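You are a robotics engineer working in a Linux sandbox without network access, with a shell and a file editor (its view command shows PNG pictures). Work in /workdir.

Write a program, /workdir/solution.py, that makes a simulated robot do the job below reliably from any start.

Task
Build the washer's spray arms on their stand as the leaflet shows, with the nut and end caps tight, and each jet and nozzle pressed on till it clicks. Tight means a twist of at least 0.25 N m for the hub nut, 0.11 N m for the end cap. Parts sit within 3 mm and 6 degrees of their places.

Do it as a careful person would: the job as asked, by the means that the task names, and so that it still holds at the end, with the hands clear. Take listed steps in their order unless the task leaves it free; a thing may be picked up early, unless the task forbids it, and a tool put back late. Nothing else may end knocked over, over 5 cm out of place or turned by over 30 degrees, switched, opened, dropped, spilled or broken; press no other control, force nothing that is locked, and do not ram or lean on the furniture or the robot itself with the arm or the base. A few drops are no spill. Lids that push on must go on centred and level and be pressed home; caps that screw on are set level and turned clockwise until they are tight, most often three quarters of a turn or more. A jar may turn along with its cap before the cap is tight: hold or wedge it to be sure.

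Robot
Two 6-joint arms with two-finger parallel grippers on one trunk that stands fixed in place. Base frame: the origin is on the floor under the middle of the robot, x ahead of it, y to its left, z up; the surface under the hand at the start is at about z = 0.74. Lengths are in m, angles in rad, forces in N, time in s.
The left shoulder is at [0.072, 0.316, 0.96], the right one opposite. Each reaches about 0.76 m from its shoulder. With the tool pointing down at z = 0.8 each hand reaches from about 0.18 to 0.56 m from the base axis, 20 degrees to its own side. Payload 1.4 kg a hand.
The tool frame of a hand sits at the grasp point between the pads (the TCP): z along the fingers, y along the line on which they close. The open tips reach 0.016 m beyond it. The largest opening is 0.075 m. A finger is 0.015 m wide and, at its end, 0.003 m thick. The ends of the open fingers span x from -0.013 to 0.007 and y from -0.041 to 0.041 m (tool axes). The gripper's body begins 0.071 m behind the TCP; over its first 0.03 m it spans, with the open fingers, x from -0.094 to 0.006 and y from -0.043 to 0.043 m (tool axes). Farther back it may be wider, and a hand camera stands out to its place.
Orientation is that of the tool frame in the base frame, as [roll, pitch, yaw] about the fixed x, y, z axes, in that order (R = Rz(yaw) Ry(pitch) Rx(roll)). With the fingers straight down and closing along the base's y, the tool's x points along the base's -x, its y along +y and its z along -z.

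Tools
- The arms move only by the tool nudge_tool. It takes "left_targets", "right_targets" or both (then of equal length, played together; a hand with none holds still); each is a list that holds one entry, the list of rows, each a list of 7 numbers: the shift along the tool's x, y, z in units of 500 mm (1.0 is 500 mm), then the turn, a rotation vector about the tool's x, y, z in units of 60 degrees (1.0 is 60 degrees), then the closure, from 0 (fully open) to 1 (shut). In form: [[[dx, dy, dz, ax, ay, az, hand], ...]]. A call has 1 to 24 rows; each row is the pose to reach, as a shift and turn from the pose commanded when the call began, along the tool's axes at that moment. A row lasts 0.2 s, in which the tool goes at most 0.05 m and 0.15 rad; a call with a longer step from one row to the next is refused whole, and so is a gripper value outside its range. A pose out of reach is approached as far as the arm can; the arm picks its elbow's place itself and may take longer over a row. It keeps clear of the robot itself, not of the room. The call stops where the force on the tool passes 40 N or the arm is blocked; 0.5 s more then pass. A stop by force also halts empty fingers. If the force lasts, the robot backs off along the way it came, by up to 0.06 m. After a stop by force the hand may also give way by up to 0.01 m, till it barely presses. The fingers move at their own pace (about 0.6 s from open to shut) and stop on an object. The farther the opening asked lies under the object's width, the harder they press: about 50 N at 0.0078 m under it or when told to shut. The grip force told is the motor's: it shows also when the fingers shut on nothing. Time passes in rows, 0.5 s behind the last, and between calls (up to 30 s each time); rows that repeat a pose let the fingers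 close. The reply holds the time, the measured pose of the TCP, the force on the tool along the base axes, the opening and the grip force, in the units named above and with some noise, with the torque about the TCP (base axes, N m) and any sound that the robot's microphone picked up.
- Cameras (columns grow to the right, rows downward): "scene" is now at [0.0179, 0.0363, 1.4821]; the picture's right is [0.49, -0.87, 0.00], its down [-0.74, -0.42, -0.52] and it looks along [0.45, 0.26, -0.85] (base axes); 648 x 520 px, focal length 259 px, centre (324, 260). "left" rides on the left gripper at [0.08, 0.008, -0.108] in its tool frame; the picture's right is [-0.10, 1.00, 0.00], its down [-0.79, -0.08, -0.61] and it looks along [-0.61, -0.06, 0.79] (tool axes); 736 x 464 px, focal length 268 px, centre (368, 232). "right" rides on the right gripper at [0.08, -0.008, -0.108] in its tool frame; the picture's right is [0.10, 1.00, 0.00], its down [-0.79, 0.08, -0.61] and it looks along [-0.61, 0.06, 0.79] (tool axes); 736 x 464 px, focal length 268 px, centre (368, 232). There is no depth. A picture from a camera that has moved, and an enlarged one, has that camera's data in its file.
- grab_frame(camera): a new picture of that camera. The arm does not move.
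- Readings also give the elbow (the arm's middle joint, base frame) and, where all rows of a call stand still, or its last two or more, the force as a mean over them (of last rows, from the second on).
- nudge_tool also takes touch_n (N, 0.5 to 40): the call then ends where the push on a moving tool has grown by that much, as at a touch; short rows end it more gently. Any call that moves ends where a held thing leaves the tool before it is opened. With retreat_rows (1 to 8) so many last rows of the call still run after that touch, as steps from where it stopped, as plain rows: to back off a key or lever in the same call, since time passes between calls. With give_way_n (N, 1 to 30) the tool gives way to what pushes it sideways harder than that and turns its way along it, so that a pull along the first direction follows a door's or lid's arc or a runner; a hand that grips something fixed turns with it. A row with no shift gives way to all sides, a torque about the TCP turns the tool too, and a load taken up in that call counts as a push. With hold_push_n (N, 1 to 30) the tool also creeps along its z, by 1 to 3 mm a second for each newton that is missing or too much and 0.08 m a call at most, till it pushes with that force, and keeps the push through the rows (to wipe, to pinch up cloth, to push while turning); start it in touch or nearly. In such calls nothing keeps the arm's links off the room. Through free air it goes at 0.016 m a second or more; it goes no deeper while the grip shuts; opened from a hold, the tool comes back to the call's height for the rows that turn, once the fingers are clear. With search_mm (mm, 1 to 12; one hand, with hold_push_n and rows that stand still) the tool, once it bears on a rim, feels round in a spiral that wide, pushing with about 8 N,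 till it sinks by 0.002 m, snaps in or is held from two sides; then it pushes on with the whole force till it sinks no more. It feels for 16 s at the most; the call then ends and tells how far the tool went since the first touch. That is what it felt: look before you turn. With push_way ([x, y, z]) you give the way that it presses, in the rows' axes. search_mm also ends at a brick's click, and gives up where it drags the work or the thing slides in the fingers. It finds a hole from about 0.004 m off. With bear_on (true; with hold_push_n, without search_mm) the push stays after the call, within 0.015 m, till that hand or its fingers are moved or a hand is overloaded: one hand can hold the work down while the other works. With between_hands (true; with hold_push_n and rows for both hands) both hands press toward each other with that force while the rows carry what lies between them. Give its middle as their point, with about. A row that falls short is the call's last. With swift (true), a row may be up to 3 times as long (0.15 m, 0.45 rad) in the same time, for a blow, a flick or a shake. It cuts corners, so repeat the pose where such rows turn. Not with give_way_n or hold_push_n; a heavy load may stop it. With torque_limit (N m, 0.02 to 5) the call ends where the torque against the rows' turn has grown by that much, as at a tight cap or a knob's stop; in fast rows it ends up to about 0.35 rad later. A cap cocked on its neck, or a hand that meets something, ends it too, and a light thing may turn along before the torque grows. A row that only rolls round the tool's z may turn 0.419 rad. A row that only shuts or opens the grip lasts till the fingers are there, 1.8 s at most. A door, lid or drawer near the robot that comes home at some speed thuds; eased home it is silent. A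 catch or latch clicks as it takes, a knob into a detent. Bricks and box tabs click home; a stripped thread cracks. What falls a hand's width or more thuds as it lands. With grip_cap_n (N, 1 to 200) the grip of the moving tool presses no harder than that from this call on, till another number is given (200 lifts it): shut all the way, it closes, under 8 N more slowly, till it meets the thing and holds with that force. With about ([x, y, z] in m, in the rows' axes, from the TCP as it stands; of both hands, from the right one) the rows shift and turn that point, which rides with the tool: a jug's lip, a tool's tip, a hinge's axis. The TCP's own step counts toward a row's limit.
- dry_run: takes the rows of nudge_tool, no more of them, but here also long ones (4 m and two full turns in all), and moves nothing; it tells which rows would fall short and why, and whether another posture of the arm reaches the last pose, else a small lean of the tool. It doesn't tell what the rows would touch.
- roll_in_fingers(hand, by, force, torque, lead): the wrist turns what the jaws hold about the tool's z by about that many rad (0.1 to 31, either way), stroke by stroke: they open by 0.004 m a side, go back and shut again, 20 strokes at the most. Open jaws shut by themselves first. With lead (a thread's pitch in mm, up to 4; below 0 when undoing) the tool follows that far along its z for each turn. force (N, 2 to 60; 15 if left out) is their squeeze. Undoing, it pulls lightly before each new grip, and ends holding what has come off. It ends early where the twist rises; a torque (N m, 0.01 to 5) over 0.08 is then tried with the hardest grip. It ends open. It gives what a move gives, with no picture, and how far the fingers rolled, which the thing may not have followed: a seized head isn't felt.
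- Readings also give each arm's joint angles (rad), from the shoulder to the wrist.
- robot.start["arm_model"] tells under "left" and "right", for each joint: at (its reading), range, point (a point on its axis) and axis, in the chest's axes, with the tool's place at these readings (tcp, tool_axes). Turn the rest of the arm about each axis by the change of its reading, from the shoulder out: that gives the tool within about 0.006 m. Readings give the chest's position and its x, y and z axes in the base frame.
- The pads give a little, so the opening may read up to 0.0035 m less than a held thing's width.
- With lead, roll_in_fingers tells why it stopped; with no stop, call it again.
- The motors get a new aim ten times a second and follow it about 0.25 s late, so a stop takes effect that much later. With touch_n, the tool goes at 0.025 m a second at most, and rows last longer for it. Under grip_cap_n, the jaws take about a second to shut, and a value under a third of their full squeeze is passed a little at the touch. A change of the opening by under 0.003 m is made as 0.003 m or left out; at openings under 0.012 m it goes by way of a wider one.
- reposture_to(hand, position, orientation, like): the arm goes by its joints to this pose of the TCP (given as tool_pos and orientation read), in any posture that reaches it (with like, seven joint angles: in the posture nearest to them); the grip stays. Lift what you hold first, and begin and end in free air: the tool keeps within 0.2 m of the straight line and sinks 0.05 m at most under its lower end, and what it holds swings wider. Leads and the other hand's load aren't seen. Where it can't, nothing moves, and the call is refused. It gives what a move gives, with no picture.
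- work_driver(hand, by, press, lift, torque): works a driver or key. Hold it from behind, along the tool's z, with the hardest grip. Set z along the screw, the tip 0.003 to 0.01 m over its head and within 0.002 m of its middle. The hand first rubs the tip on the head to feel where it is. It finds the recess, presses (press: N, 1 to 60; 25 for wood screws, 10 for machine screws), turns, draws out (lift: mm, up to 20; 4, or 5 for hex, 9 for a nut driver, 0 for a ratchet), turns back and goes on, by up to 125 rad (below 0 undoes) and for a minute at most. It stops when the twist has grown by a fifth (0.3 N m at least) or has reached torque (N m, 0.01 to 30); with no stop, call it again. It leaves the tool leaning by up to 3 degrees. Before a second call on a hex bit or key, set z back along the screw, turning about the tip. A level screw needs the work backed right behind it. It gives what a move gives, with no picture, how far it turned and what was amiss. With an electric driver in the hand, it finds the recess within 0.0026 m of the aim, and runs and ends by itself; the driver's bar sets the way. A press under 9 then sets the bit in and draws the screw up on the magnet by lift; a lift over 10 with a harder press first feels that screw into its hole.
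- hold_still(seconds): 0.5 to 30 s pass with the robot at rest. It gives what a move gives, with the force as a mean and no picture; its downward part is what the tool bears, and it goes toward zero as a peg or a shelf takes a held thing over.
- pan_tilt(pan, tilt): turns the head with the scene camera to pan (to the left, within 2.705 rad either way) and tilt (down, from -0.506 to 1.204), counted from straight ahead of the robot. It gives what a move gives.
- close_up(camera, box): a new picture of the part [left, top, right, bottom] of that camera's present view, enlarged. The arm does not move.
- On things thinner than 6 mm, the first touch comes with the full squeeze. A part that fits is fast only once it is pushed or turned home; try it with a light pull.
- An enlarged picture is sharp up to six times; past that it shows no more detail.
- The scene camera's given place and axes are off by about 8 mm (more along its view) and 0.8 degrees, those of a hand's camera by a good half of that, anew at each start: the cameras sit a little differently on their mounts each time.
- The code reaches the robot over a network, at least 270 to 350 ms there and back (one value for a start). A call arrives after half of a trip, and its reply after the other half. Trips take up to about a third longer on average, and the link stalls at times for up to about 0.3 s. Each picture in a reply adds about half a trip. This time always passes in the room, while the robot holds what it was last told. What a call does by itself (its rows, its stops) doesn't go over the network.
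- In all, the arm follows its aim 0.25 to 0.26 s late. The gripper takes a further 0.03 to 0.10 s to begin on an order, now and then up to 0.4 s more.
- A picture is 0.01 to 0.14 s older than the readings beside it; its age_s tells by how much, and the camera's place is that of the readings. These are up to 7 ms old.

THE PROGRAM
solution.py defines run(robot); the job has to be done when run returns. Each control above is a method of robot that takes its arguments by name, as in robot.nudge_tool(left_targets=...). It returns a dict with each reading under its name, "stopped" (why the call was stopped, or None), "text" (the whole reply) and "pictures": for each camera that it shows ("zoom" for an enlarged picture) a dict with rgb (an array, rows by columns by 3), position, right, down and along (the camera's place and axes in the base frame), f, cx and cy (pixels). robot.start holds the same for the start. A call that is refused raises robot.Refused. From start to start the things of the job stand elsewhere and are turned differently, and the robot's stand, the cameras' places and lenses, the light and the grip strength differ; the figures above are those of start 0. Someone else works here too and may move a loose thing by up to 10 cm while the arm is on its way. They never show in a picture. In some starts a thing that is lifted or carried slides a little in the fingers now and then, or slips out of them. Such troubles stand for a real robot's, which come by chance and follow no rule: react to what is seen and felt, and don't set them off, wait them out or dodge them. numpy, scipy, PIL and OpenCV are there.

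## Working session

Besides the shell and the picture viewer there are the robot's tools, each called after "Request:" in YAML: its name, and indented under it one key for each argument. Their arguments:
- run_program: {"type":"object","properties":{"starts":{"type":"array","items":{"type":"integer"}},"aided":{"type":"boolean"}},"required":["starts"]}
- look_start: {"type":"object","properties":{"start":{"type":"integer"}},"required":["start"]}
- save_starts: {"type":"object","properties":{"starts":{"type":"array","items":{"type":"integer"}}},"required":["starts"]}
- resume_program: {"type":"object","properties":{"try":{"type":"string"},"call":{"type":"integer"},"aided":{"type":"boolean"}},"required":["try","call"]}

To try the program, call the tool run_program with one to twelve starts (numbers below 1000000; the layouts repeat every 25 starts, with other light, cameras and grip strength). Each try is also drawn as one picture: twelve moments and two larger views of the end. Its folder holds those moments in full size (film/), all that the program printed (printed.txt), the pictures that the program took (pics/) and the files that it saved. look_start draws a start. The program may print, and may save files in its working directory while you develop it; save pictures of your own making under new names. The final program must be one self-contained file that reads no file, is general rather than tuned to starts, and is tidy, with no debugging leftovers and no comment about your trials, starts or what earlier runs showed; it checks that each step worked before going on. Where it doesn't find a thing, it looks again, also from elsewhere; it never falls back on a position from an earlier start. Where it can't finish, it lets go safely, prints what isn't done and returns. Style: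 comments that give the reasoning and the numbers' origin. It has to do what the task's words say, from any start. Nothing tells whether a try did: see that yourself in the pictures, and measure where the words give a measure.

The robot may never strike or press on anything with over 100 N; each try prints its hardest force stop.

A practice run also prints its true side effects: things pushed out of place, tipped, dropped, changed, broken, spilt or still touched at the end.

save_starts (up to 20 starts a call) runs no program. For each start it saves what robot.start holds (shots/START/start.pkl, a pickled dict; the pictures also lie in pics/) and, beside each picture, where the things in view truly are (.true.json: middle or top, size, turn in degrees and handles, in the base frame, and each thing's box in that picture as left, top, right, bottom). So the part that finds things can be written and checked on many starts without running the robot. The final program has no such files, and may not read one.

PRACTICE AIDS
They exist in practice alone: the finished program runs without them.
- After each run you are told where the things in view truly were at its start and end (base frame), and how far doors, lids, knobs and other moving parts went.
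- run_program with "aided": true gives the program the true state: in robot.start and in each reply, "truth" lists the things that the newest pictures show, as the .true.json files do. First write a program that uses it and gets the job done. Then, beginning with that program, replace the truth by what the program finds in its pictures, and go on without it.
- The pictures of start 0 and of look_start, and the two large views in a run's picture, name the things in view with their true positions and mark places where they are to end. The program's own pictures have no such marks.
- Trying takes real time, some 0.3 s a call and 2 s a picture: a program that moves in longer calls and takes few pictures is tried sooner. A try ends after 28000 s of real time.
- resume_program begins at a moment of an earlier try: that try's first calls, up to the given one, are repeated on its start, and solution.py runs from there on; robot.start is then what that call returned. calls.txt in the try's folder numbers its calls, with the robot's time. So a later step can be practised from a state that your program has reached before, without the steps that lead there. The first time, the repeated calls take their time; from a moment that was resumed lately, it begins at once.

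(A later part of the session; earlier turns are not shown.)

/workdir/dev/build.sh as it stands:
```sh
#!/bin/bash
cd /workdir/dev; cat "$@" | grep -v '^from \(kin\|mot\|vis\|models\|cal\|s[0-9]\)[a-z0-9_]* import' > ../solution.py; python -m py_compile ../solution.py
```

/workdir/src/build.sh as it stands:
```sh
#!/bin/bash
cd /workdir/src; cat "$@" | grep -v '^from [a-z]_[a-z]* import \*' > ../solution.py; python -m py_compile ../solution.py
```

```bash
cd /workdir; ls; ls src; wc -l src/[a-p]_*.py; cat src/mk.sh; cat src/a_geo.py src/b_vis.py
```

```text
__pycache__
dev
pics
runs
shots
solution.py
src
start0
a_geo.py
b_vis.py
build.sh
c_parts.py
d_arm.py
dbg.py
e_plan.py
f_cal.py
fake.py
g_find.py
h_bench.py
harness.py
i_hands.py
j_mount.py
lay.py
m.py
mk.sh
o.sh
r1.py
r2.py
replay.py
shp.py
shp2.py
t1.py
t10.py
t11.py
t12.py
t2.py
t3.py
t4.py
t5.py
t6.py
t7.py
t8.py
t9.py
w.txt
w1.txt
w2.txt
x_truth.py
y_e10.py
y_e11.py
y_e12.py
y_e13.py
y_e14.py
y_e7.py
y_e8.py
y_e9.py
y_s1.py
   80 src/a_geo.py
  267 src/b_vis.py
   74 src/c_parts.py
  335 src/d_arm.py
  187 src/e_plan.py
   78 src/f_cal.py
   48 src/g_find.py
  213 src/h_bench.py
  151 src/i_hands.py
  123 src/j_mount.py
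 1556 total
#!/bin/bash
cd /workdir/src; ./build.sh [a-p]_*.py harness.py "$@"
import itertools

import cv2
import numpy as np
from scipy.spatial import ConvexHull
from scipy.spatial.transform import Rotation

MM, DEG = 1e-3, np.pi / 180
UP = np.array([0., 0., 1.])
TABLE = 0.74


class Trouble(Exception):
    """A step did not work out; the caller looks again and retries, or gives up."""


class OutOfReach(Trouble):
    """No hand can close on a part where it lies."""


# ---------------------------------------------------------------- geometry

def turn(axis, angle):
    """Rotation matrices about x, y or z (0, 1, 2); the angle may be an array."""
    i, j = (axis + 1) % 3, (axis + 2) % 3
    R = np.zeros(np.shape(angle) + (3, 3))
    R[..., axis, axis] = 1
    R[..., i, i] = R[..., j, j] = np.cos(angle)
    R[..., j, i] = np.sin(angle)
    R[..., i, j] = -np.sin(angle)
    return R


def rx(angle): return turn(0, angle)
def ry(angle): return turn(1, angle)
def rz(angle): return turn(2, angle)
def rotm(vector): return Rotation.from_rotvec(vector).as_matrix()
def rotvec(R): return Rotation.from_matrix(R).as_rotvec()
def norm(v): return np.linalg.norm(v, axis=-1)
def unit(v): return v / np.maximum(norm(v), 1e-12)[..., None]
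def angle_between(a, b): return np.arccos(np.clip(np.sum(unit(a) * unit(b), -1), -1, 1))
def heading_of(v): return np.arctan2(v[..., 1], v[..., 0])


def pose(R=np.eye(3), p=(0, 0, 0)):
    """4 x 4 poses from rotations and positions, which may be stacks."""
    T = np.zeros(np.broadcast_shapes(np.shape(R)[:-2], np.shape(p)[:-1]) + (4, 4))
    T[..., :3, :3], T[..., :3, 3], T[..., 3, 3] = R, p, 1
    return T


def inv(T):
    R = np.swapaxes(T[..., :3, :3], -1, -2)
    return pose(R, -(R @ T[..., :3, 3:])[..., 0])


def apply(T, X):
    """Points carried by one pose, or rows of points by a stack of poses."""
    origin = T[:3, 3] if T.ndim == 2 else T[..., None, :3, 3]
    return np.asarray(X) @ np.swapaxes(T[..., :3, :3], -1, -2) + origin


def shift(T, d): return pose(T[..., :3, :3], T[..., :3, 3] + d)
def moved(T, x): return pose(rotm(x[3:]) @ T[:3, :3], T[:3, 3] + x[:3])
def diff(T, T0): return np.r_[T[:3, 3] - T0[:3, 3], rotvec(T[:3, :3] @ T0[:3, :3].T)]
def blend(A, B, s): return moved(A, s * diff(B, A))


def steps(A, B, length, angle):
    """Poses from behind A up to B, in steps no longer than these."""
    d = diff(B, A)
    n = int(max(norm(d[:3]) / length, norm(d[3:]) / angle)) + 1
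    return [moved(A, d * (i + 1) / n) for i in range(n)]


def stiffness(R, shifts, turns):
    """Weight matrix of a pose that is known to these spreads along the axes R."""
    W = np.kron(np.eye(2), R)
    return W @ np.diag(np.r_[np.ones(3) * shifts, np.ones(3) * turns] ** -2.) @ W.T

from a_geo import *
# ---------------------------------------------------------------- shapes

CREASE, OUTLINE, HOLE = range(3)


class Solid:
    """A convex piece. Its edges show as the outline, and where it folds by more than `crease`."""

    def __init__(self, points, crease=0.5, weight=1.):
        hull = ConvexHull(points)
        self.points, self.weight = points[hull.vertices], weight
        self.planes = np.unique(hull.equations.round(6), axis=0)
        normals = hull.equations[:, :3]
        face, corner = np.divmod(np.arange(3 * len(normals)), 3)
        other = hull.neighbors.ravel()
        fold = angle_between(normals[face], normals[other])
        keep = (face < other) & (fold > 2e-3)
        face, corner = face[keep], corner[keep]
        self.a, self.b = (points[hull.simplices[face, (corner + k) % 3]] for k in (1, 2))
        self.n1, self.n2, self.sharp = normals[face], normals[other[keep]], fold[keep] > crease

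    def edges(self, eye):
        """Both ends, the outward direction and the sort of each edge that faces the eye."""
        f1, f2 = (np.sum((eye - self.a) * n, 1) > 0 for n in (self.n1, self.n2))
        k = (f1 != f2) | (f1 & f2 & self.sharp)
        return self.a[k], self.b[k], (self.n1 + self.n2)[k], np.where(f1 != f2, OUTLINE, CREASE)[k]

    def hides(self, X, eye):
        """Which lines of sight pass through the piece (shrunk by 0.2 mm, to spare its own skin)."""
        near = X @ self.planes[:, :3].T + self.planes[:, 3] + 0.2 * MM
        far = self.planes[:, :3] @ eye + self.planes[:, 3] + 0.2 * MM
        t = near / np.where(np.abs(near - far) < 1e-12, 1e-12, near - far)
        enter = np.where(near > 0, np.where(far > 0, 2, t), 0).max(1)
        leave = np.where((far > 0) & (near <= 0), t, 1).min(1)
        return enter < leave


class Hole:
    """The rim of a hole in a level face that looks up (facing 1) or down (-1).
    A blind hole is darker than the face."""

    def __init__(self, points, facing=1, weight=2., blind=True):
        self.points, self.facing, self.weight, self.sort = points, facing, weight, HOLE if blind else CREASE

    def edges(self, eye):
        a, b = self.points, np.roll(self.points, -1, 0)
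        k = unit(eye - a)[:, 2] * self.facing > 0.15
        return a[k], b[k], (a.mean(0) - (a + b) / 2)[k], np.full(k.sum(), self.sort)

    def hides(self, X, eye):
        return np.zeros(len(X), bool)


# The builders take millimetres.
def circle(r, z, x=0., n=32):
    a = np.arange(n) * 2 * np.pi / n
    return np.c_[x + r * np.cos(a), r * np.sin(a), np.full(n, z)] * MM


def oblong(a, b, z, r=0.):
    """A rectangle of half sides a and b, its corners rounded by r."""
    t = np.linspace(0, np.pi / 2, 6 if r else 1)
    return np.vstack([np.c_[sx * (a - r) + r * np.cos(t + k * np.pi / 2),
                            sy * (b - r) + r * np.sin(t + k * np.pi / 2), np.full(len(t), z)]
                      for k, (sx, sy) in enumerate(((1, 1), (-1, 1), (-1, -1), (1, -1)))]) * MM


def lathe(*profile, x=0., n=32, **looks):
    return Solid(np.vstack([circle(r, z, x, n) for r, z in profile]), **looks)


def stack(*layers, **looks):
    return Solid(np.vstack(layers), **looks)


# ---------------------------------------------------------------- pictures

def camera_pose(picture):
    axes = np.c_[picture['right'], picture['down'], picture['along']]
    return pose(rotm(rotvec(axes)), picture['position'])


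class View:
    """A picture with its camera's pose, and the shapes known to stand in the way."""

    def __init__(self, image, f, centre, T, hiders=(), valid=None):
        self.image, self.f, self.centre, self.T = image, f, np.asarray(centre), T
        self.hiders, self.size = list(hiders), np.array(image.shape[1::-1])
        self.valid = np.ones(image.shape[:2], np.uint8) if valid is None else valid

    @classmethod
    def of(cls, picture, T, hiders=()):
        image = cv2.GaussianBlur(np.asarray(picture['rgb'], np.float32), (0, 0), 0.7)
        return cls(image, picture['f'], (picture['cx'] - 0.5, picture['cy'] - 0.5), T, hiders)

    @property
    def eye(self):
        return self.T[:3, 3]

    def project(self, X):
        c = apply(inv(self.T), X)
        return c[..., :2] / np.maximum(c[..., 2:], 1e-3) * self.f + self.centre

    def ray(self, uv):
        uv = (np.asarray(uv, float) - self.centre) / self.f
        return np.concatenate([uv, np.ones_like(uv[..., :1])], -1) @ self.T[:3, :3].T

    def on_level(self, uv, z):
        d = self.ray(uv)
        return self.eye + d * (z - self.eye[2]) / d[..., 2:]

    def shows(self, uv):
        inside = np.all((uv > 2) & (uv < self.size - 3), -1)
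        u, v = np.moveaxis(np.clip(uv, 0, self.size - 1).astype(int), -1, 0)
        return inside & (self.valid[v, u] > 0)

    def patch(self, X, half, grain):
        """What a camera at the same place would show if aimed at X, with `grain` metres a pixel."""
        along = unit(X - self.eye)
        down = unit(np.cross(along, self.T[:3, 0]))
        R = np.c_[np.cross(down, along), down, along]
        f, n = norm(X - self.eye) / grain, 2 * int(half / grain) + 1
        lens = lambda f, c: np.array([[f, 0, c[0]], [0, f, c[1]], [0, 0, 1]])
        H = lens(self.f, self.centre) @ self.T[:3, :3].T @ R @ np.linalg.inv(lens(f, (n // 2, n // 2)))
        smooth = cv2.GaussianBlur(self.image, (0, 0), 0.55 * self.f / f / (along @ self.T[:3, 2]))
        flags = cv2.INTER_LINEAR | cv2.WARP_INVERSE_MAP
        image = cv2.warpPerspective(smooth, H, (n, n), flags=flags, borderMode=cv2.BORDER_REPLICATE)
        valid = cv2.erode(cv2.warpPerspective(self.valid, H, (n, n), flags=flags), np.ones((5, 5)))
        return View(image, f, (n // 2, n // 2), pose(R, self.eye), self.hiders, valid)


def sample(image, uv):
    m = uv.astype(np.float32).reshape(-1, uv.shape[-2], 2)
    out = cv2.remap(image, m[..., 0], m[..., 1], cv2.INTER_LINEAR, borderMode=cv2.BORDER_REPLICATE)
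    return out.reshape(uv.shape[:-1] + image.shape[2:])


def visible_edges(shape, T, view, count):
    """Points spread over the edges that the view should show: on the shape, in the picture,
    the outward normal there, and the sort of edge."""
    eye = apply(inv(T), view.eye)
    edges = [piece.edges(eye) for piece in shape]
    owner = np.repeat(np.arange(len(shape)), [len(e[0]) for e in edges])
    a, b, out, sort = (np.concatenate(column) for column in zip(*edges))
    if not len(a):
        return a, a[:, :2], a[:, :2], sort
    seen = norm(np.cross(b - a, unit(a - eye))) / norm(a - eye)
    length = np.r_[0, np.cumsum(seen * np.array([piece.weight for piece in shape])[owner])]
    at = (np.arange(count) + 0.5) / count * length[-1]
    k = np.searchsorted(length, at) - 1
    X = a[k] + (b - a)[k] * ((at - length[k]) / np.diff(length)[k])[:, None]
    W = apply(T, X)
    uv = view.project(W)
    along, outward = (view.project(apply(T, X + 1e-4 * unit(d[k]))) - uv for d in (b - a, out))
    normal = unit(along[:, ::-1] * [1, -1])
    normal[np.sum(normal * outward, 1) < 0] *= -1
    ok = view.shows(uv) & ((W - view.eye) @ view.T[:3, 2] > 0.02)
    for i, piece in enumerate(shape):
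        test = ok & (owner[k] != i)
        ok[test] = ~piece.hides(X[test], eye)
    for other, place in view.hiders:
        there, from_there = apply(inv(place), W), apply(inv(place), view.eye)
        for piece in other:
            ok[ok] = ~piece.hides(there[ok], from_there)
    return X[ok], uv[ok], normal[ok], sort[k][ok]


def gradient(image):
    return [cv2.Sobel(image, cv2.CV_32F, *d, scale=1 / 8) for d in ((1, 0), (0, 1))]


class Search:
    """Slides a shape's edges over a patch and rates how well their directions agree with the
    picture's, from 0 for chance to 1. Contrast counts only up to a few grey levels a pixel,
    so dim edges weigh as much as highlights. `tint` mixes the colours so that the part is
    brighter than its ground; then its outline has a known sign, as the rim of a hole has."""

    def __init__(self, patch, tint=None, floor=1.5):
        self.patch, self.tinted = patch, tint is not None
        gx, gy = gradient(patch.image)
        power = (gx * gx + gy * gy).mean(2) + floor ** 2
        fields = [((gx * gx - gy * gy).mean(2) / power, 2 * (gx * gy).mean(2) / power)]
        for mix in (tint if self.tinted else (0, 0, 0), (1 / 3,) * 3):
            x, y = gx @ np.float32(mix), gy @ np.float32(mix)
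            size = -np.sqrt(x * x + y * y + floor ** 2)
            fields.append((x / size, y / size))
        self.fields = [np.dstack(f) * patch.valid[..., None] for f in fields]

    def map(self, shape, T, reach, count=160):
        """The rating for each shift by up to `reach` pixels."""
        _, uv, normal, sort = visible_edges(shape, T, self.patch, count)
        if not self.tinted:
            sort = np.where(sort == OUTLINE, CREASE, sort)
        doubled = np.c_[normal[:, 0] ** 2 - normal[:, 1] ** 2, 2 * normal.prod(1)]
        weights = np.where(sort[:, None] == CREASE, doubled, normal).astype(np.float32)
        fields = [np.pad(f, ((reach,) * 2, (reach,) * 2, (0, 0))) for f in self.fields]
        n = 2 * reach + 1
        total = np.zeros((n, n), np.float32)
        for (u, v), w, s in zip(np.rint(uv).astype(int), weights, sort):
            total += fields[s][v:v + n, u:u + n] @ w
        return total / max(len(uv), count / 8)

    def best(self, shape, T, reach, count=160):
        """The best rating within `reach` metres across the line of sight, and its pose."""
        view, middle = self.patch, T[:3, 3]
        distance = norm(middle - view.eye)
        pixels = int(reach * view.f / distance)
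        rating = self.map(shape, T, pixels, count)
        v, u = np.unravel_index(rating.argmax(), rating.shape)
        ray = unit(view.ray(view.project(middle) + [u - pixels, v - pixels]))
        return rating.max(), pose(T[:3, :3], view.eye + distance * ray)


def nearest_edges(view, uv, normal, sort, reach, tint):
    """The sharpest edge within `reach` pixels across each point, nearer ones preferred;
    and its strength in grey levels a pixel."""
    step = max(0.5, reach / 16)
    d = np.arange(-reach - 2 * step, reach + 2.01 * step, step)
    line = uv[:, None] + d[:, None] * normal[:, None]
    aside = max(1, step) * normal[:, None, ::-1] * [-1, 1]
    profile = sum(sample(view.image, line + k * aside) for k in (-1, 0, 1)) / 3
    drop = (profile[:, :-2] - profile[:, 2:]) / 2 / min(step, 1.5)
    slope = norm(drop) / np.sqrt(3)
    slope[sort == HOLE] = np.maximum(drop[sort == HOLE].mean(2), 0)
    if tint is not None:
        slope[sort == OUTLINE] = np.maximum(drop[sort == OUTLINE] @ tint, 0)
    d, mid = d[2:-2], slope[:, 1:-1]
    peak = (mid >= slope[:, :-2]) & (mid > slope[:, 2:])
    k = np.where(peak, np.sqrt(mid) * np.exp(-0.7 * (d / reach) ** 2), 0).argmax(1)
    rows = np.arange(len(k))
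    left, top, right = (slope[rows, k + i] for i in range(3))
    fine = np.clip(0.5 * (left - right) / np.minimum(left - 2 * top + right, -1e-6), -0.5, 0.5)
    return uv + (d[k] + step * fine)[:, None] * normal, np.where(peak[rows, k], top, 0)


def refine(views, shape, T, expected, prior, reaches, tint=None, count=300):
    """Pulls the pose on to the pictures' edges, with an ever shorter reach (Gauss-Newton,
    with outliers weighed down). Gives the pose, the share of edge points met, and the
    pose's weight matrix."""
    H, share = prior, 0.
    for reach in reaches:
        found = []
        for view in views:
            X, uv, normal, sort = visible_edges(shape, T, view, count)
            if len(X) >= 8:
                pixels = max(2., reach * view.f / norm(apply(T, X.mean(0)) - view.eye))
                at, slope = nearest_edges(view, uv, normal, sort, pixels, tint)
                found.append((view, X, at, normal, np.clip(slope - 0.5, 0, 1), pixels))
        for tolerance in (0.6, 0.4, 0.25, 0.18) if found else ():
            H, pull, met = prior.copy(), -prior @ diff(T, expected), []
            for view, X, at, normal, trust, pixels in found:
                W = apply(T, X)
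                miss = np.sum((at - view.project(W)) * normal, 1)
                c = apply(inv(view.T), W)
                g = np.c_[normal, -np.sum(normal * c[:, :2], 1) / c[:, 2]] * view.f / c[:, 2:]
                g = g @ view.T[:3, :3].T
                J = np.c_[g, np.cross(W - T[:3, 3], g)]
                scale = max(0.5, pixels * tolerance)
                # Neighbouring points err alike, so a picture counts as 40 points at most.
                w = trust / (1 + (miss / scale) ** 2) ** 2 / scale ** 2 * min(1, 40 / len(miss))
                H += J.T @ (J * w[:, None])
                pull += J.T @ (miss * w)
                met.append((np.abs(miss) < max(1., 0.3 * pixels)) & (trust > 0.3))
            T, share = moved(T, np.linalg.solve(H, pull)), np.concatenate(met).mean()
    return T, share, H
```

```bash
cd /workdir; cat src/c_parts.py src/d_arm.py
```

```text
from b_vis import *
# ---------------------------------------------------------------- the kit
# Sizes are in mm, as measured in close-ups. A part's origin is the middle of its underside,
# z is its axis, and x runs along an arm or along the stand's plate.

class Kind:
    def __init__(self, name, shape, width, height, bite, tint=None, length=None, kg=0.):
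        self.name, self.shape, self.tint, self.kg = name, shape, tint, kg
        self.width, self.height = width * MM, height * MM     # where the fingers take it
        self.bite = bite * MM                                 # fingertips above its underside
        self.round = length is None
        self.radius = (width if self.round else length) / 2 * MM
        self.most_tilt = np.pi if self.round else 35 * DEG     # past that the camera meets an arm's end
        self.reversible = name in ('bearing ring', 'spacer', 'thrust washer')
        self.convincing = 0.62 if self.round else 0.4
        self.edge_count = 240 if self.round else 800
        self.points = np.vstack([piece.points for piece in shape])
        along = np.linspace(-1, 1, 15) * self.radius
        self.skin = self.points[::3] if self.round else np.array(
            [(x, y * self.width / 2, z * self.height) for x in along for y in (-1, 1) for z in (0, 1)])


def blade(root, root_width, tip, tip_width, corner, height, side):
    """One wing of a spray arm: tapered, with round corners, its edges filleted by 3 mm."""
    a, layers = np.linspace(0, np.pi / 2, 5), []
    for z, inset in ((0, 3), (0.9, 0.9), (3, 0), (height - 3, 0), (height - 0.9, 0.9), (height, 3)):
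        r, w = corner - inset, root_width / 2 - inset
        half = np.vstack([np.c_[tip - corner + r * np.cos(a), tip_width / 2 - corner + r * np.sin(a), np.full(len(a), z)],
                          [root, w, z]])
        layers += [half, half * [1, -1, 1]]
    return Solid(np.vstack(layers) * [side, 1, 1] * MM, crease=2, weight=0.4)


def spout(x, r, bore, foot, top):
    """A nipple or a threaded neck on an arm, chamfered by 1 mm."""
    return [lathe((r, foot), (r, top - 1.05), (r - 1.05, top), x=x, n=20), Hole(circle(bore, top, x, 20), weight=3)]


def plug(r):
    """A jet or a nozzle: a chamfered top with a small bore, and the socket underneath."""
    return [lathe((r, 0), (r, 14.6), (r - 2, 18)), Hole(circle(1.75, 18, n=16)),
            Hole(circle(r - 2.9 if r > 9 else r - 2.3, 0), -1, weight=1)]


def hoop(r, bore, height):
    return [lathe((r, 0), (r, height)), Hole(circle(bore, height), 1, 1, False), Hole(circle(bore, 0), -1, 1, False)]


JET_X, NECK_X, NOZZLE_X = (-97.9, -51.8, 51.8, 97.9), (-152, 152), (-119.1, -62.6, 62.6, 119.1)
BLUE, RED, GREEN, GOLD, DARK = (-.6, 0, .6), (.6, -.3, -.3), (-.6, .9, -.3), (.4, .2, -.6), (-1 / 3,) * 3

STAND = Kind('stand', [
    stack(oblong(100, 70, 3.5, 15), oblong(100, 70, 13.2, 15), oblong(99, 69, 14.2, 14), crease=2),
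    lathe((25.2, 14.2), (25.2, 39.4)),
    stack(oblong(14, 9, 40), oblong(14, 9, 97.3), oblong(11.6, 6.6, 101.4), crease=1.2),
    lathe((4.9, 101.4), (4.9, 121), (3.6, 123), n=20, crease=2)], 18, 101, 44, length=245)
RING = Kind('bearing ring', hoop(26, 18, 8.6), 52, 8.6, 1.)
SPACER = Kind('spacer', hoop(23, 18, 19), 46, 19, 4., GREEN)
WASHER = Kind('thrust washer', hoop(18, 5.7, 4), 36, 4, -1.5, GOLD)
NUT = Kind('hub nut', [lathe((19, 6), (19, 18.7), (17.8, 20)), lathe((10, 0), (10, 6)),
                       Hole(circle(5.3, 20), 1, 3, False), Hole(circle(5.3, 0), -1, 3, False)], 38, 20, 5.)
CAP = Kind('end cap', [lathe((14.1, 0), (14.1, 15.7), (12.8, 18.6), crease=0.8),
                       Hole(circle(10.5, 0), -1, weight=1)], 28, 18.6, 4.)
JET = Kind('jet', plug(9.5), 19, 18, 3.5, BLUE)
NOZZLE = Kind('nozzle', plug(7.6), 15.2, 18, 3.5, RED)
WASH_ARM = Kind('wash arm', sum(
    [spout(x, 5.05, 2.4, 20, 27.8) for x in JET_X] + [spout(x, 9.1, 6, 20, 29.9) for x in NECK_X],
    [stack(oblong(24, 24, 0), oblong(24, 24, 20)), Hole(oblong(14.5, 9.6, 20), blind=False),
     blade(24, 38, 170, 31, 13, 20, 1), blade(24, 38, 170, 31, 13, 20, -1)]), 48, 20, 4., length=340, kg=0.3)
RINSE_ARM = Kind('rinse arm', sum(
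    [spout(x, 4.1, 1.9, 14, 21.9) for x in NOZZLE_X],
    [stack(oblong(22, 22, 0), oblong(22, 22, 14)), Hole(oblong(9.6, 14.6, 14), blind=False),
     blade(22, 24.2, 135, 19.7, 7, 14, 1), blade(22, 24.2, 135, 19.7, 7, 14, -1)]), 44, 14, 2.5, length=270, kg=0.15)

from c_parts import *
# ---------------------------------------------------------------- the arms
# Link lengths and ranges are those of robot.start["arm_model"]. Angles are kept in one
# convention for both arms: yaw, shoulder, elbow, wrist pitch, wrist yaw, roll.

SIDES = {'left': 1, 'right': -1}
UPPER_ARM, FOREARM, KINK = 0.264, np.hypot(0.245, 0.06), np.arctan2(0.06, 0.245)
LOWEST = np.array([-2.583, -1.536, 0.035, -1.536, -1.536, -2.059])
HIGHEST = np.array([3.019, 2.059, 3.054, 1.536, 1.536, 2.059])


def shoulder(side):
    return np.array([0.06, 0.3 * side, 0.96])


def forward(side, q):
    """The tool's pose by the drawing, with a point on each joint's axis and these axes."""
    R, p, points, axes = np.eye(3), shoulder(side), [], []
    for link, axis, angle in (((0, 0, 0), 2, q[0]), ((0.02, 0, 0), 1, q[1]),
                              ((0, 0, UPPER_ARM), 1, q[2] - np.pi / 2), ((0.245, 0, 0.06), 1, q[3]),
                              ((0.074, 0, 0), 2, -q[4]), ((0, 0, 0), 0, q[5])):
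        p = p + R @ link
        points.append(p)
        axes.append(R[:, axis])
        R = R @ turn(axis, angle)
    axes[4] = -axes[4]
    return pose(R @ ry(np.pi / 2), p + R @ [0.1663, 0, -0.044]), np.array(points), np.array(axes)


def inverse(side, T):
    """Joint angles for a pose or a stack of poses; NaN where the arm is too short."""
    R = T[..., :3, :3]
    wrist = T[..., :3, 3] - 0.1663 * R[..., 2] - 0.044 * R[..., 0] - shoulder(side)
    yaw = heading_of(wrist)
    M = rz(-yaw) @ R @ ry(-np.pi / 2)
    swing, pitch = -np.arcsin(np.clip(M[..., 1, 0], -1, 1)), np.arctan2(-M[..., 2, 0], M[..., 0, 0])
    N = rz(swing) @ ry(-pitch) @ M
    r, z = norm(wrist[..., :2]) - 0.02 - 0.074 * np.cos(pitch), wrist[..., 2] + 0.074 * np.sin(pitch)
    cos = (r * r + z * z - UPPER_ARM ** 2 - FOREARM ** 2) / (2 * UPPER_ARM * FOREARM)
    bend = np.where(np.abs(cos) <= 1, np.arccos(np.clip(cos, -1, 1)), np.nan)
    lean = np.arctan2(r, z) - np.arctan2(FOREARM * np.sin(bend), UPPER_ARM + FOREARM * np.cos(bend))
    return np.stack([yaw, lean, bend + KINK, pitch - lean - bend - KINK + np.pi / 2, swing,
                     np.arctan2(N[..., 2, 1], N[..., 1, 1])], -1)


def leeway(side, q):
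    """The angle left to the nearest stop, or to a straight elbow."""
    u = q * [-side, 1, 1, 1, 1, 1]
    left = np.minimum(np.minimum(u - LOWEST, HIGHEST - u).min(-1), q[..., 2] - KINK)
    return np.nan_to_num(left, nan=-1.)


def jacobian(side, q, point):
    _, points, axes = forward(side, q)
    return np.vstack([np.cross(axes, point - points).T, axes.T])


def weight_torques(side, q):
    """Rough torques of the links' own weight; the joints sag and rub in proportion."""
    T, P, axes = forward(side, q)
    torque = np.zeros(6)
    for middle, kg, n in (((P[1] + P[2]) / 2, 1.5, 2), ((P[2] + P[3]) / 2, 1., 3), (P[4], 0.6, 4),
                          (apply(T, [-0.04, 0, -0.1]), 0.8, 6)):
        torque[:n] += np.sum(axes[:n] * np.cross(middle - P[:n], -9.81 * kg * UP), 1)
    return torque


def pointing(heading, tilt=0.):
    """The tool's axes with the fingers `tilt` out from straight down toward `heading`.
    They close across the heading, and the camera is on the side they come from."""
    return rz(heading) @ ry(-np.asarray(tilt)) @ np.diag([-1., 1, -1])


# A finger from its tip to its root: z, its span in x, its thickness (mm, tool axes).
FINGER = ((16, -7, 7, 3), (-20, -40, 7.5, 9), (-62, -100, 8, 22))
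TIP = np.array([0, 0, 0.016])
OPEN = 0.075


def finger_shapes(width, margin=1.5):
    return [Solid(np.array([[x, side * (width / MM / 2 + y), z + margin] for z, back, front, thick in FINGER
                            for x in (back - margin, front + margin) for y in (-margin / 3, thick + margin)]) * MM)
            for side in (1, -1)]


class Arm:
    """One arm. `q` holds the motors' readings, `T` the tool's true pose as calibrated."""

    # What parts the readings from the truth, and the spread expected of each: joint offsets,
    # the camera's mount, the arm's mount, sag per N m, and backlash.
    OFFSET, MOUNT, BASE, SAG, BACKLASH = (slice(6 * i, 6 * i + 6) for i in range(5))
    SPREAD = np.r_[[.035] * 6, .005, .004, .006, [.006] * 3, [.01] * 3, .012, .012, 1e-4,
                   1e-5, .001, .001, [.005] * 3, [.001] * 6]
    USUAL = np.r_[np.zeros(24), np.array([.14, 0, 0, .08, .15, .1]) * DEG]
    # A moving joint trails its command by about this much, because of its friction, and
    # comes to rest at random within about SCATTER of that.
    TRAIL = np.array([.45, .7, 1.05, 1.35, .95, .7]) * DEG
    TRAIL_PER_NM = np.array([0, .09, 0, 0, 0, 0]) * DEG
    STIFFNESS = np.array([80, 80, 80, 20, 10, 10])      # N m a rad, from force and lag under load
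    SCATTER = np.array([.12, .35, .3, .4, .2, .2]) * DEG

    def __init__(self, robot, hand):
        self.robot, self.hand, self.side = robot, hand, SIDES[hand]
        self.errors, self.sightings = self.USUAL.copy(), []
        self.friction = np.array([[1, 1.12, 1.15, 1, 1, 1], [1, 0.87, 0.82, 1, 1, 1]])     # backward, forward
        self.q, self.play = inverse(self.side, self.reading(robot.start)), np.zeros(6)
        self.mount = inv(self.reading(robot.start)) @ camera_pose(robot.start['pictures'][hand])
        self.whole = robot.start['pictures'][hand]
        self.closure, self.held, self.parked = 0., None, False
        self.take(robot.start)
        self.restate()

    def reading(self, reply):
        R = Rotation.from_euler('xyz', reply[self.hand + '_orientation']).as_matrix()
        return pose(R, reply[self.hand + '_tool_pos'])

    def note_pose(self, T):
        q = inverse(self.side, T)
        if not np.isnan(q).any():
            # Each gear lies on the side of its backlash that it was last driven to.
            self.q, self.play = q, np.clip(self.play + (q - self.q) / (0.15 * DEG), -1, 1)

    def take(self, reply):
        self.reply, self.width = reply, reply[self.hand + '_grip_width']
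        self.note_pose(self.reading(reply))
        return reply

    def call(self, name, **arguments):
        return self.take(getattr(self.robot, name)(**arguments))

    # -- readings and truth

    def twist(self, q, play):
        e = self.errors
        return e[self.OFFSET] + e[self.SAG] * weight_torques(self.side, q) - e[self.BACKLASH] * play

    @property
    def base(self):
        centre = pose(p=shoulder(self.side))
        return moved(centre, self.errors[self.BASE]) @ inv(centre)

    @property
    def lens(self):
        return moved(self.mount, self.errors[self.MOUNT])

    def true_pose(self, q, play):
        return self.base @ forward(self.side, q + self.twist(q, play))[0]

    @property
    def T(self):
        return self.true_pose(self.q, self.play)

    def levers(self, point):
        """The Jacobian at a point that is given in the tool's axes."""
        q = self.q + self.twist(self.q, self.play)
        return jacobian(self.side, q, apply(forward(self.side, q)[0], point))

    def roughly(self, T):
        """Motor angles for a stack of true poses, leaving out sag and backlash."""
        return inverse(self.side, inv(self.base) @ T) - self.errors[self.OFFSET]

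    def angles(self, T):
        q = self.roughly(T)
        if leeway(self.side, q) < 0.02:
            raise Trouble('out of reach')
        play = np.clip(self.play + (q - self.q) / (0.3 * DEG), -1, 1)
        return q + self.errors[self.OFFSET] - self.twist(q, play)

    # -- moving

    def restate(self, q=None):
        """Rows count from the last command, which no reply tells; this sets it anew."""
        self.aim = self.q if q is None else q
        self.command = forward(self.side, self.aim)[0]
        self.call('reposture_to', hand=self.hand, position=self.command[:3, 3].tolist(),
                  orientation=Rotation.from_matrix(self.command[:3, :3]).as_euler('xyz').tolist(),
                  like=list(self.reply[self.hand + '_joint angles']))

    def relax(self):
        """Takes back a command that lies beyond what the hand touches."""
        here = forward(self.side, self.q)[0]
        self.rows(steps(self.command, here, 0.015, 0.1) + [here])

    def rows(self, poses, **options):
        """Plays commanded poses. Gives whether they all ran."""
        for i in range(0, len(poses), 24):
            offsets = [diff(inv(self.command) @ P, np.eye(4)) for P in poses[i:i + 24]]
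            table = [[*(d[:3] / 0.5).tolist(), *(d[3:] / (60 * DEG)).tolist(), self.closure] for d in offsets]
            reply = self.call('nudge_tool', **{self.hand + '_targets': [table]}, **options)
            self.command = poses[i:i + 24][-1]
            self.aim = inverse(self.side, self.command)
            if reply['stopped'] or 'out of reach' in reply['text']:
                self.restate()
                return False
        return True

    def trail(self, q, way):
        friction = np.where(way > 0, self.friction[1], self.friction[0])
        return friction * (self.TRAIL + self.TRAIL_PER_NM * np.abs(weight_torques(self.side, q)))

    def droop(self, q):
        """How much the joints give under the held part's weight."""
        if self.held is None or not self.held.kind.kg:
            return 0
        return jacobian(self.side, q, forward(self.side, q)[0][:3, 3])[2] * 9.81 * self.held.kind.kg / self.STIFFNESS

    def follow(self, path, rest=2, **stop):
        """Leads the motors through these angles. Each command runs ahead of a moving joint by
        as much as friction holds it back; on a short way, by as much as it does already."""
        start, lag = self.q, self.aim - self.q - self.droop(self.q)
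        at, lead, poses = start, lag, [self.command]
        for q in path:
            moves, way = np.abs(q - at) > 0.12 * DEG, np.sign(q - at)
            trail = self.trail(q, way)
            taut = (np.abs(q - start) < 3.5 * DEG) & (way * lag > 0.7 * trail)
            lead, at = np.where(moves, np.where(taut, lag, way * trail), lead), np.where(moves, q, at)
            aim = at + lead + self.droop(q)
            aim[2] = max(aim[2], KINK + 2 * DEG)
            poses += steps(poses[-1], forward(self.side, aim)[0], 0.049, 0.147)
        if not self.rows(poses[1:] + poses[-1:] * rest, **stop):
            if stop:
                return False
            raise Trouble('the %s arm was stopped on its way' % self.hand)
        TRAILS.append((self.side, start, at, lead, self.q, len(poses), path[-3:], self.held and self.held.kind.name))  #DBG
        # Friction differs from arm to arm; each long move tells a little more of it.
        felt = np.clip(np.sign(lead) * (at + lead - self.q) / self.trail(at, lead), 0.5, 1.5)
        self.friction *= np.where((np.abs(at - start) > 3 * DEG) & [lead < 0, lead > 0], felt, 1) ** 0.08
        return True

    def strain(self, goal):
        """A short move under load: the command stays as far ahead as the load has made it."""
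        command = forward(self.side, self.angles(goal) + self.aim - self.q)[0]
        if not self.rows(steps(self.command, command, 0.012, 0.06) + [command]):
            raise Trouble('the %s arm was stopped under its load' % self.hand)

    def sweep(self, start, end):
        """Angles evenly from start to end, as far apart as one row can go."""
        for n in itertools.count(1):
            path = np.linspace(start, end, n + 1)
            P = np.array([forward(self.side, q)[0] for q in path])
            E = inv(P[:-1]) @ P[1:]
            if norm(E[:, :3, 3]).max() < 0.046 and norm(rotvec(E[:, :3, :3])).max() < 0.138:
                return list(path[1:])

    def line(self, *goals, step=0.015, rest=2):
        """Straight from pose to pose."""
        poses = [self.T]
        for goal in goals:
            poses += steps(poses[-1], goal, step, 5 * step)
        self.follow([self.angles(P) for P in poses[1:]], rest)

    def dip(self, goal, point, tries=2):
        """Takes a point of the tool to its height in `goal` by the shoulder alone: however that
        joint sticks and slips, the point keeps to one arc. Gives how much too high it ends."""
        for _ in range(tries):
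            high = (apply(self.T, point) - apply(goal, point))[2]
            if abs(high) < 1.2 * MM:
                break
            change = np.eye(6)[1] * high / -self.levers(point)[2, 1]
            self.follow(self.q + change * np.linspace(0, 1, 2 + int(abs(high) / 0.003))[1:, None])
            say('      dip', round(high / MM, 1), '->', mmdeg(apply(self.T, point) - apply(goal, point)), self.reply[self.hand + '_force'])  #DBG
        return (apply(self.T, point) - apply(goal, point))[2]

    def settle(self, goal, point, within, free_spin=False, tries=4):
        """Brings a point of the tool on to the arc along which `dip` takes it to its place in
        `goal`. A joint that starts to move jumps and stops a little at random, so only the
        fewest and finest that will do are used. A lean of 1 degree counts like 0.35 mm; a round
        part may spin almost freely. Gives how far off it ends."""
        weight = np.r_[1, 1, 0, np.array([0.35, 0.35, 0.15 if free_spin else 0.6]) * MM / DEG]
        for left in range(tries, -1, -1):
            T, J = self.T, self.levers(point)
            along_arc = weight[:, None] * (np.eye(6) - np.outer(J[:, 1] / J[2, 1], np.eye(6)[2]))
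            miss = along_arc @ np.r_[apply(goal, point) - apply(T, point), diff(goal, T)[3:] * (1, 1, not free_spin)]
            J, best, change = along_arc @ J, 0.8 * norm(miss) ** 2, None
            for used in map(np.array, itertools.product((False, True), repeat=6)):
                if used.any() and not used[1]:
                    d = np.zeros(6)
                    d[used] = np.linalg.lstsq(J[:, used], miss, rcond=0.01)[0]
                    d = np.sign(d) * np.maximum(np.abs(d), 1.1 * self.SCATTER)
                    cost = norm(J @ d - miss) ** 2 + np.sum((J * (self.SCATTER + 0.05 * np.abs(d)))[:, used] ** 2)
                    if cost < best:
                        best, change = cost, d
            if norm(miss) < within or change is None or not left:
                say('      settled', mmdeg(miss / np.where(weight, weight, 1)), 'high', mmdeg(apply(T, point) - apply(goal, point))[2])  #DBG
                return norm(miss[:2])
            slack = self.errors[self.BACKLASH] * (np.sign(change) - self.play) * (change != 0)
            self.follow([self.q + change + slack])
            say('      settle', mmdeg(miss / np.where(weight, weight, 1)), (change / DEG).round(2))  #DBG

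    def poise(self, goal, point, within, free_spin=False):
        """Settles a few millimetres over the goal, ready to dip."""
        if not 0.0025 < (apply(self.T, point) - apply(goal, point))[2] < 0.009:
            self.dip(shift(goal, 0.005 * UP), point, 1)
        return self.settle(goal, point, within, free_spin)

    def bear(self, newtons, point):
        """Presses straight down at this point. The joints are springs, so each is commanded ahead
        by its share of the force's torque, and by its friction."""
        torque = -newtons * self.levers(point)[2]
        ahead = torque / self.STIFFNESS
        rub = np.sign(ahead) * np.minimum(2 * np.abs(ahead), self.trail(self.q, ahead))
        command = forward(self.side, self.q + ahead + rub)[0]
        return self.rows(steps(self.command, command, 0.008, 0.05) + [command] * 2)

    def jaws(self, width, **options):
        self.closure = float(np.clip(1 - width / OPEN, 0, 1))
        self.rows([self.command], **options)

    # -- seeing

    def look(self, X=None, span=None, hiders=()):
        """A picture, enlarged so that it is `span` high at the point X."""
        box = None
        if X is not None:
            c = apply(inv(self.T @ self.lens), X)
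            f, centre = self.whole['f'], (self.whole['cx'], self.whole['cy'])
            box = zoom_box(self.whole, c[:2] / c[2] * f + centre, span / c[2] * f)
        picture = snapshot(self.robot, self.hand, box)
        self.note_pose(camera_pose(picture) @ inv(self.mount))
        return View.of(picture, self.T @ self.lens, [(finger_shapes(self.width), self.T), *hiders])


def zoom_box(whole, middle, height):
    """A box of the whole picture's proportions; enlarging past six times brings nothing."""
    size = np.array(np.shape(whole['rgb'])[1::-1])
    half = size / 2 * np.clip(height / size[1], 1 / 5.8, 1)
    middle = np.clip(middle, half, size - half)
    return [int(round(b)) for b in (*(middle - half), *(middle + half))]


def snapshot(robot, camera, box=None):
    if box is None:
        return robot.grab_frame(camera=camera)['pictures'][camera]
    return robot.close_up(camera=camera, box=box)['pictures']['zoom']
```

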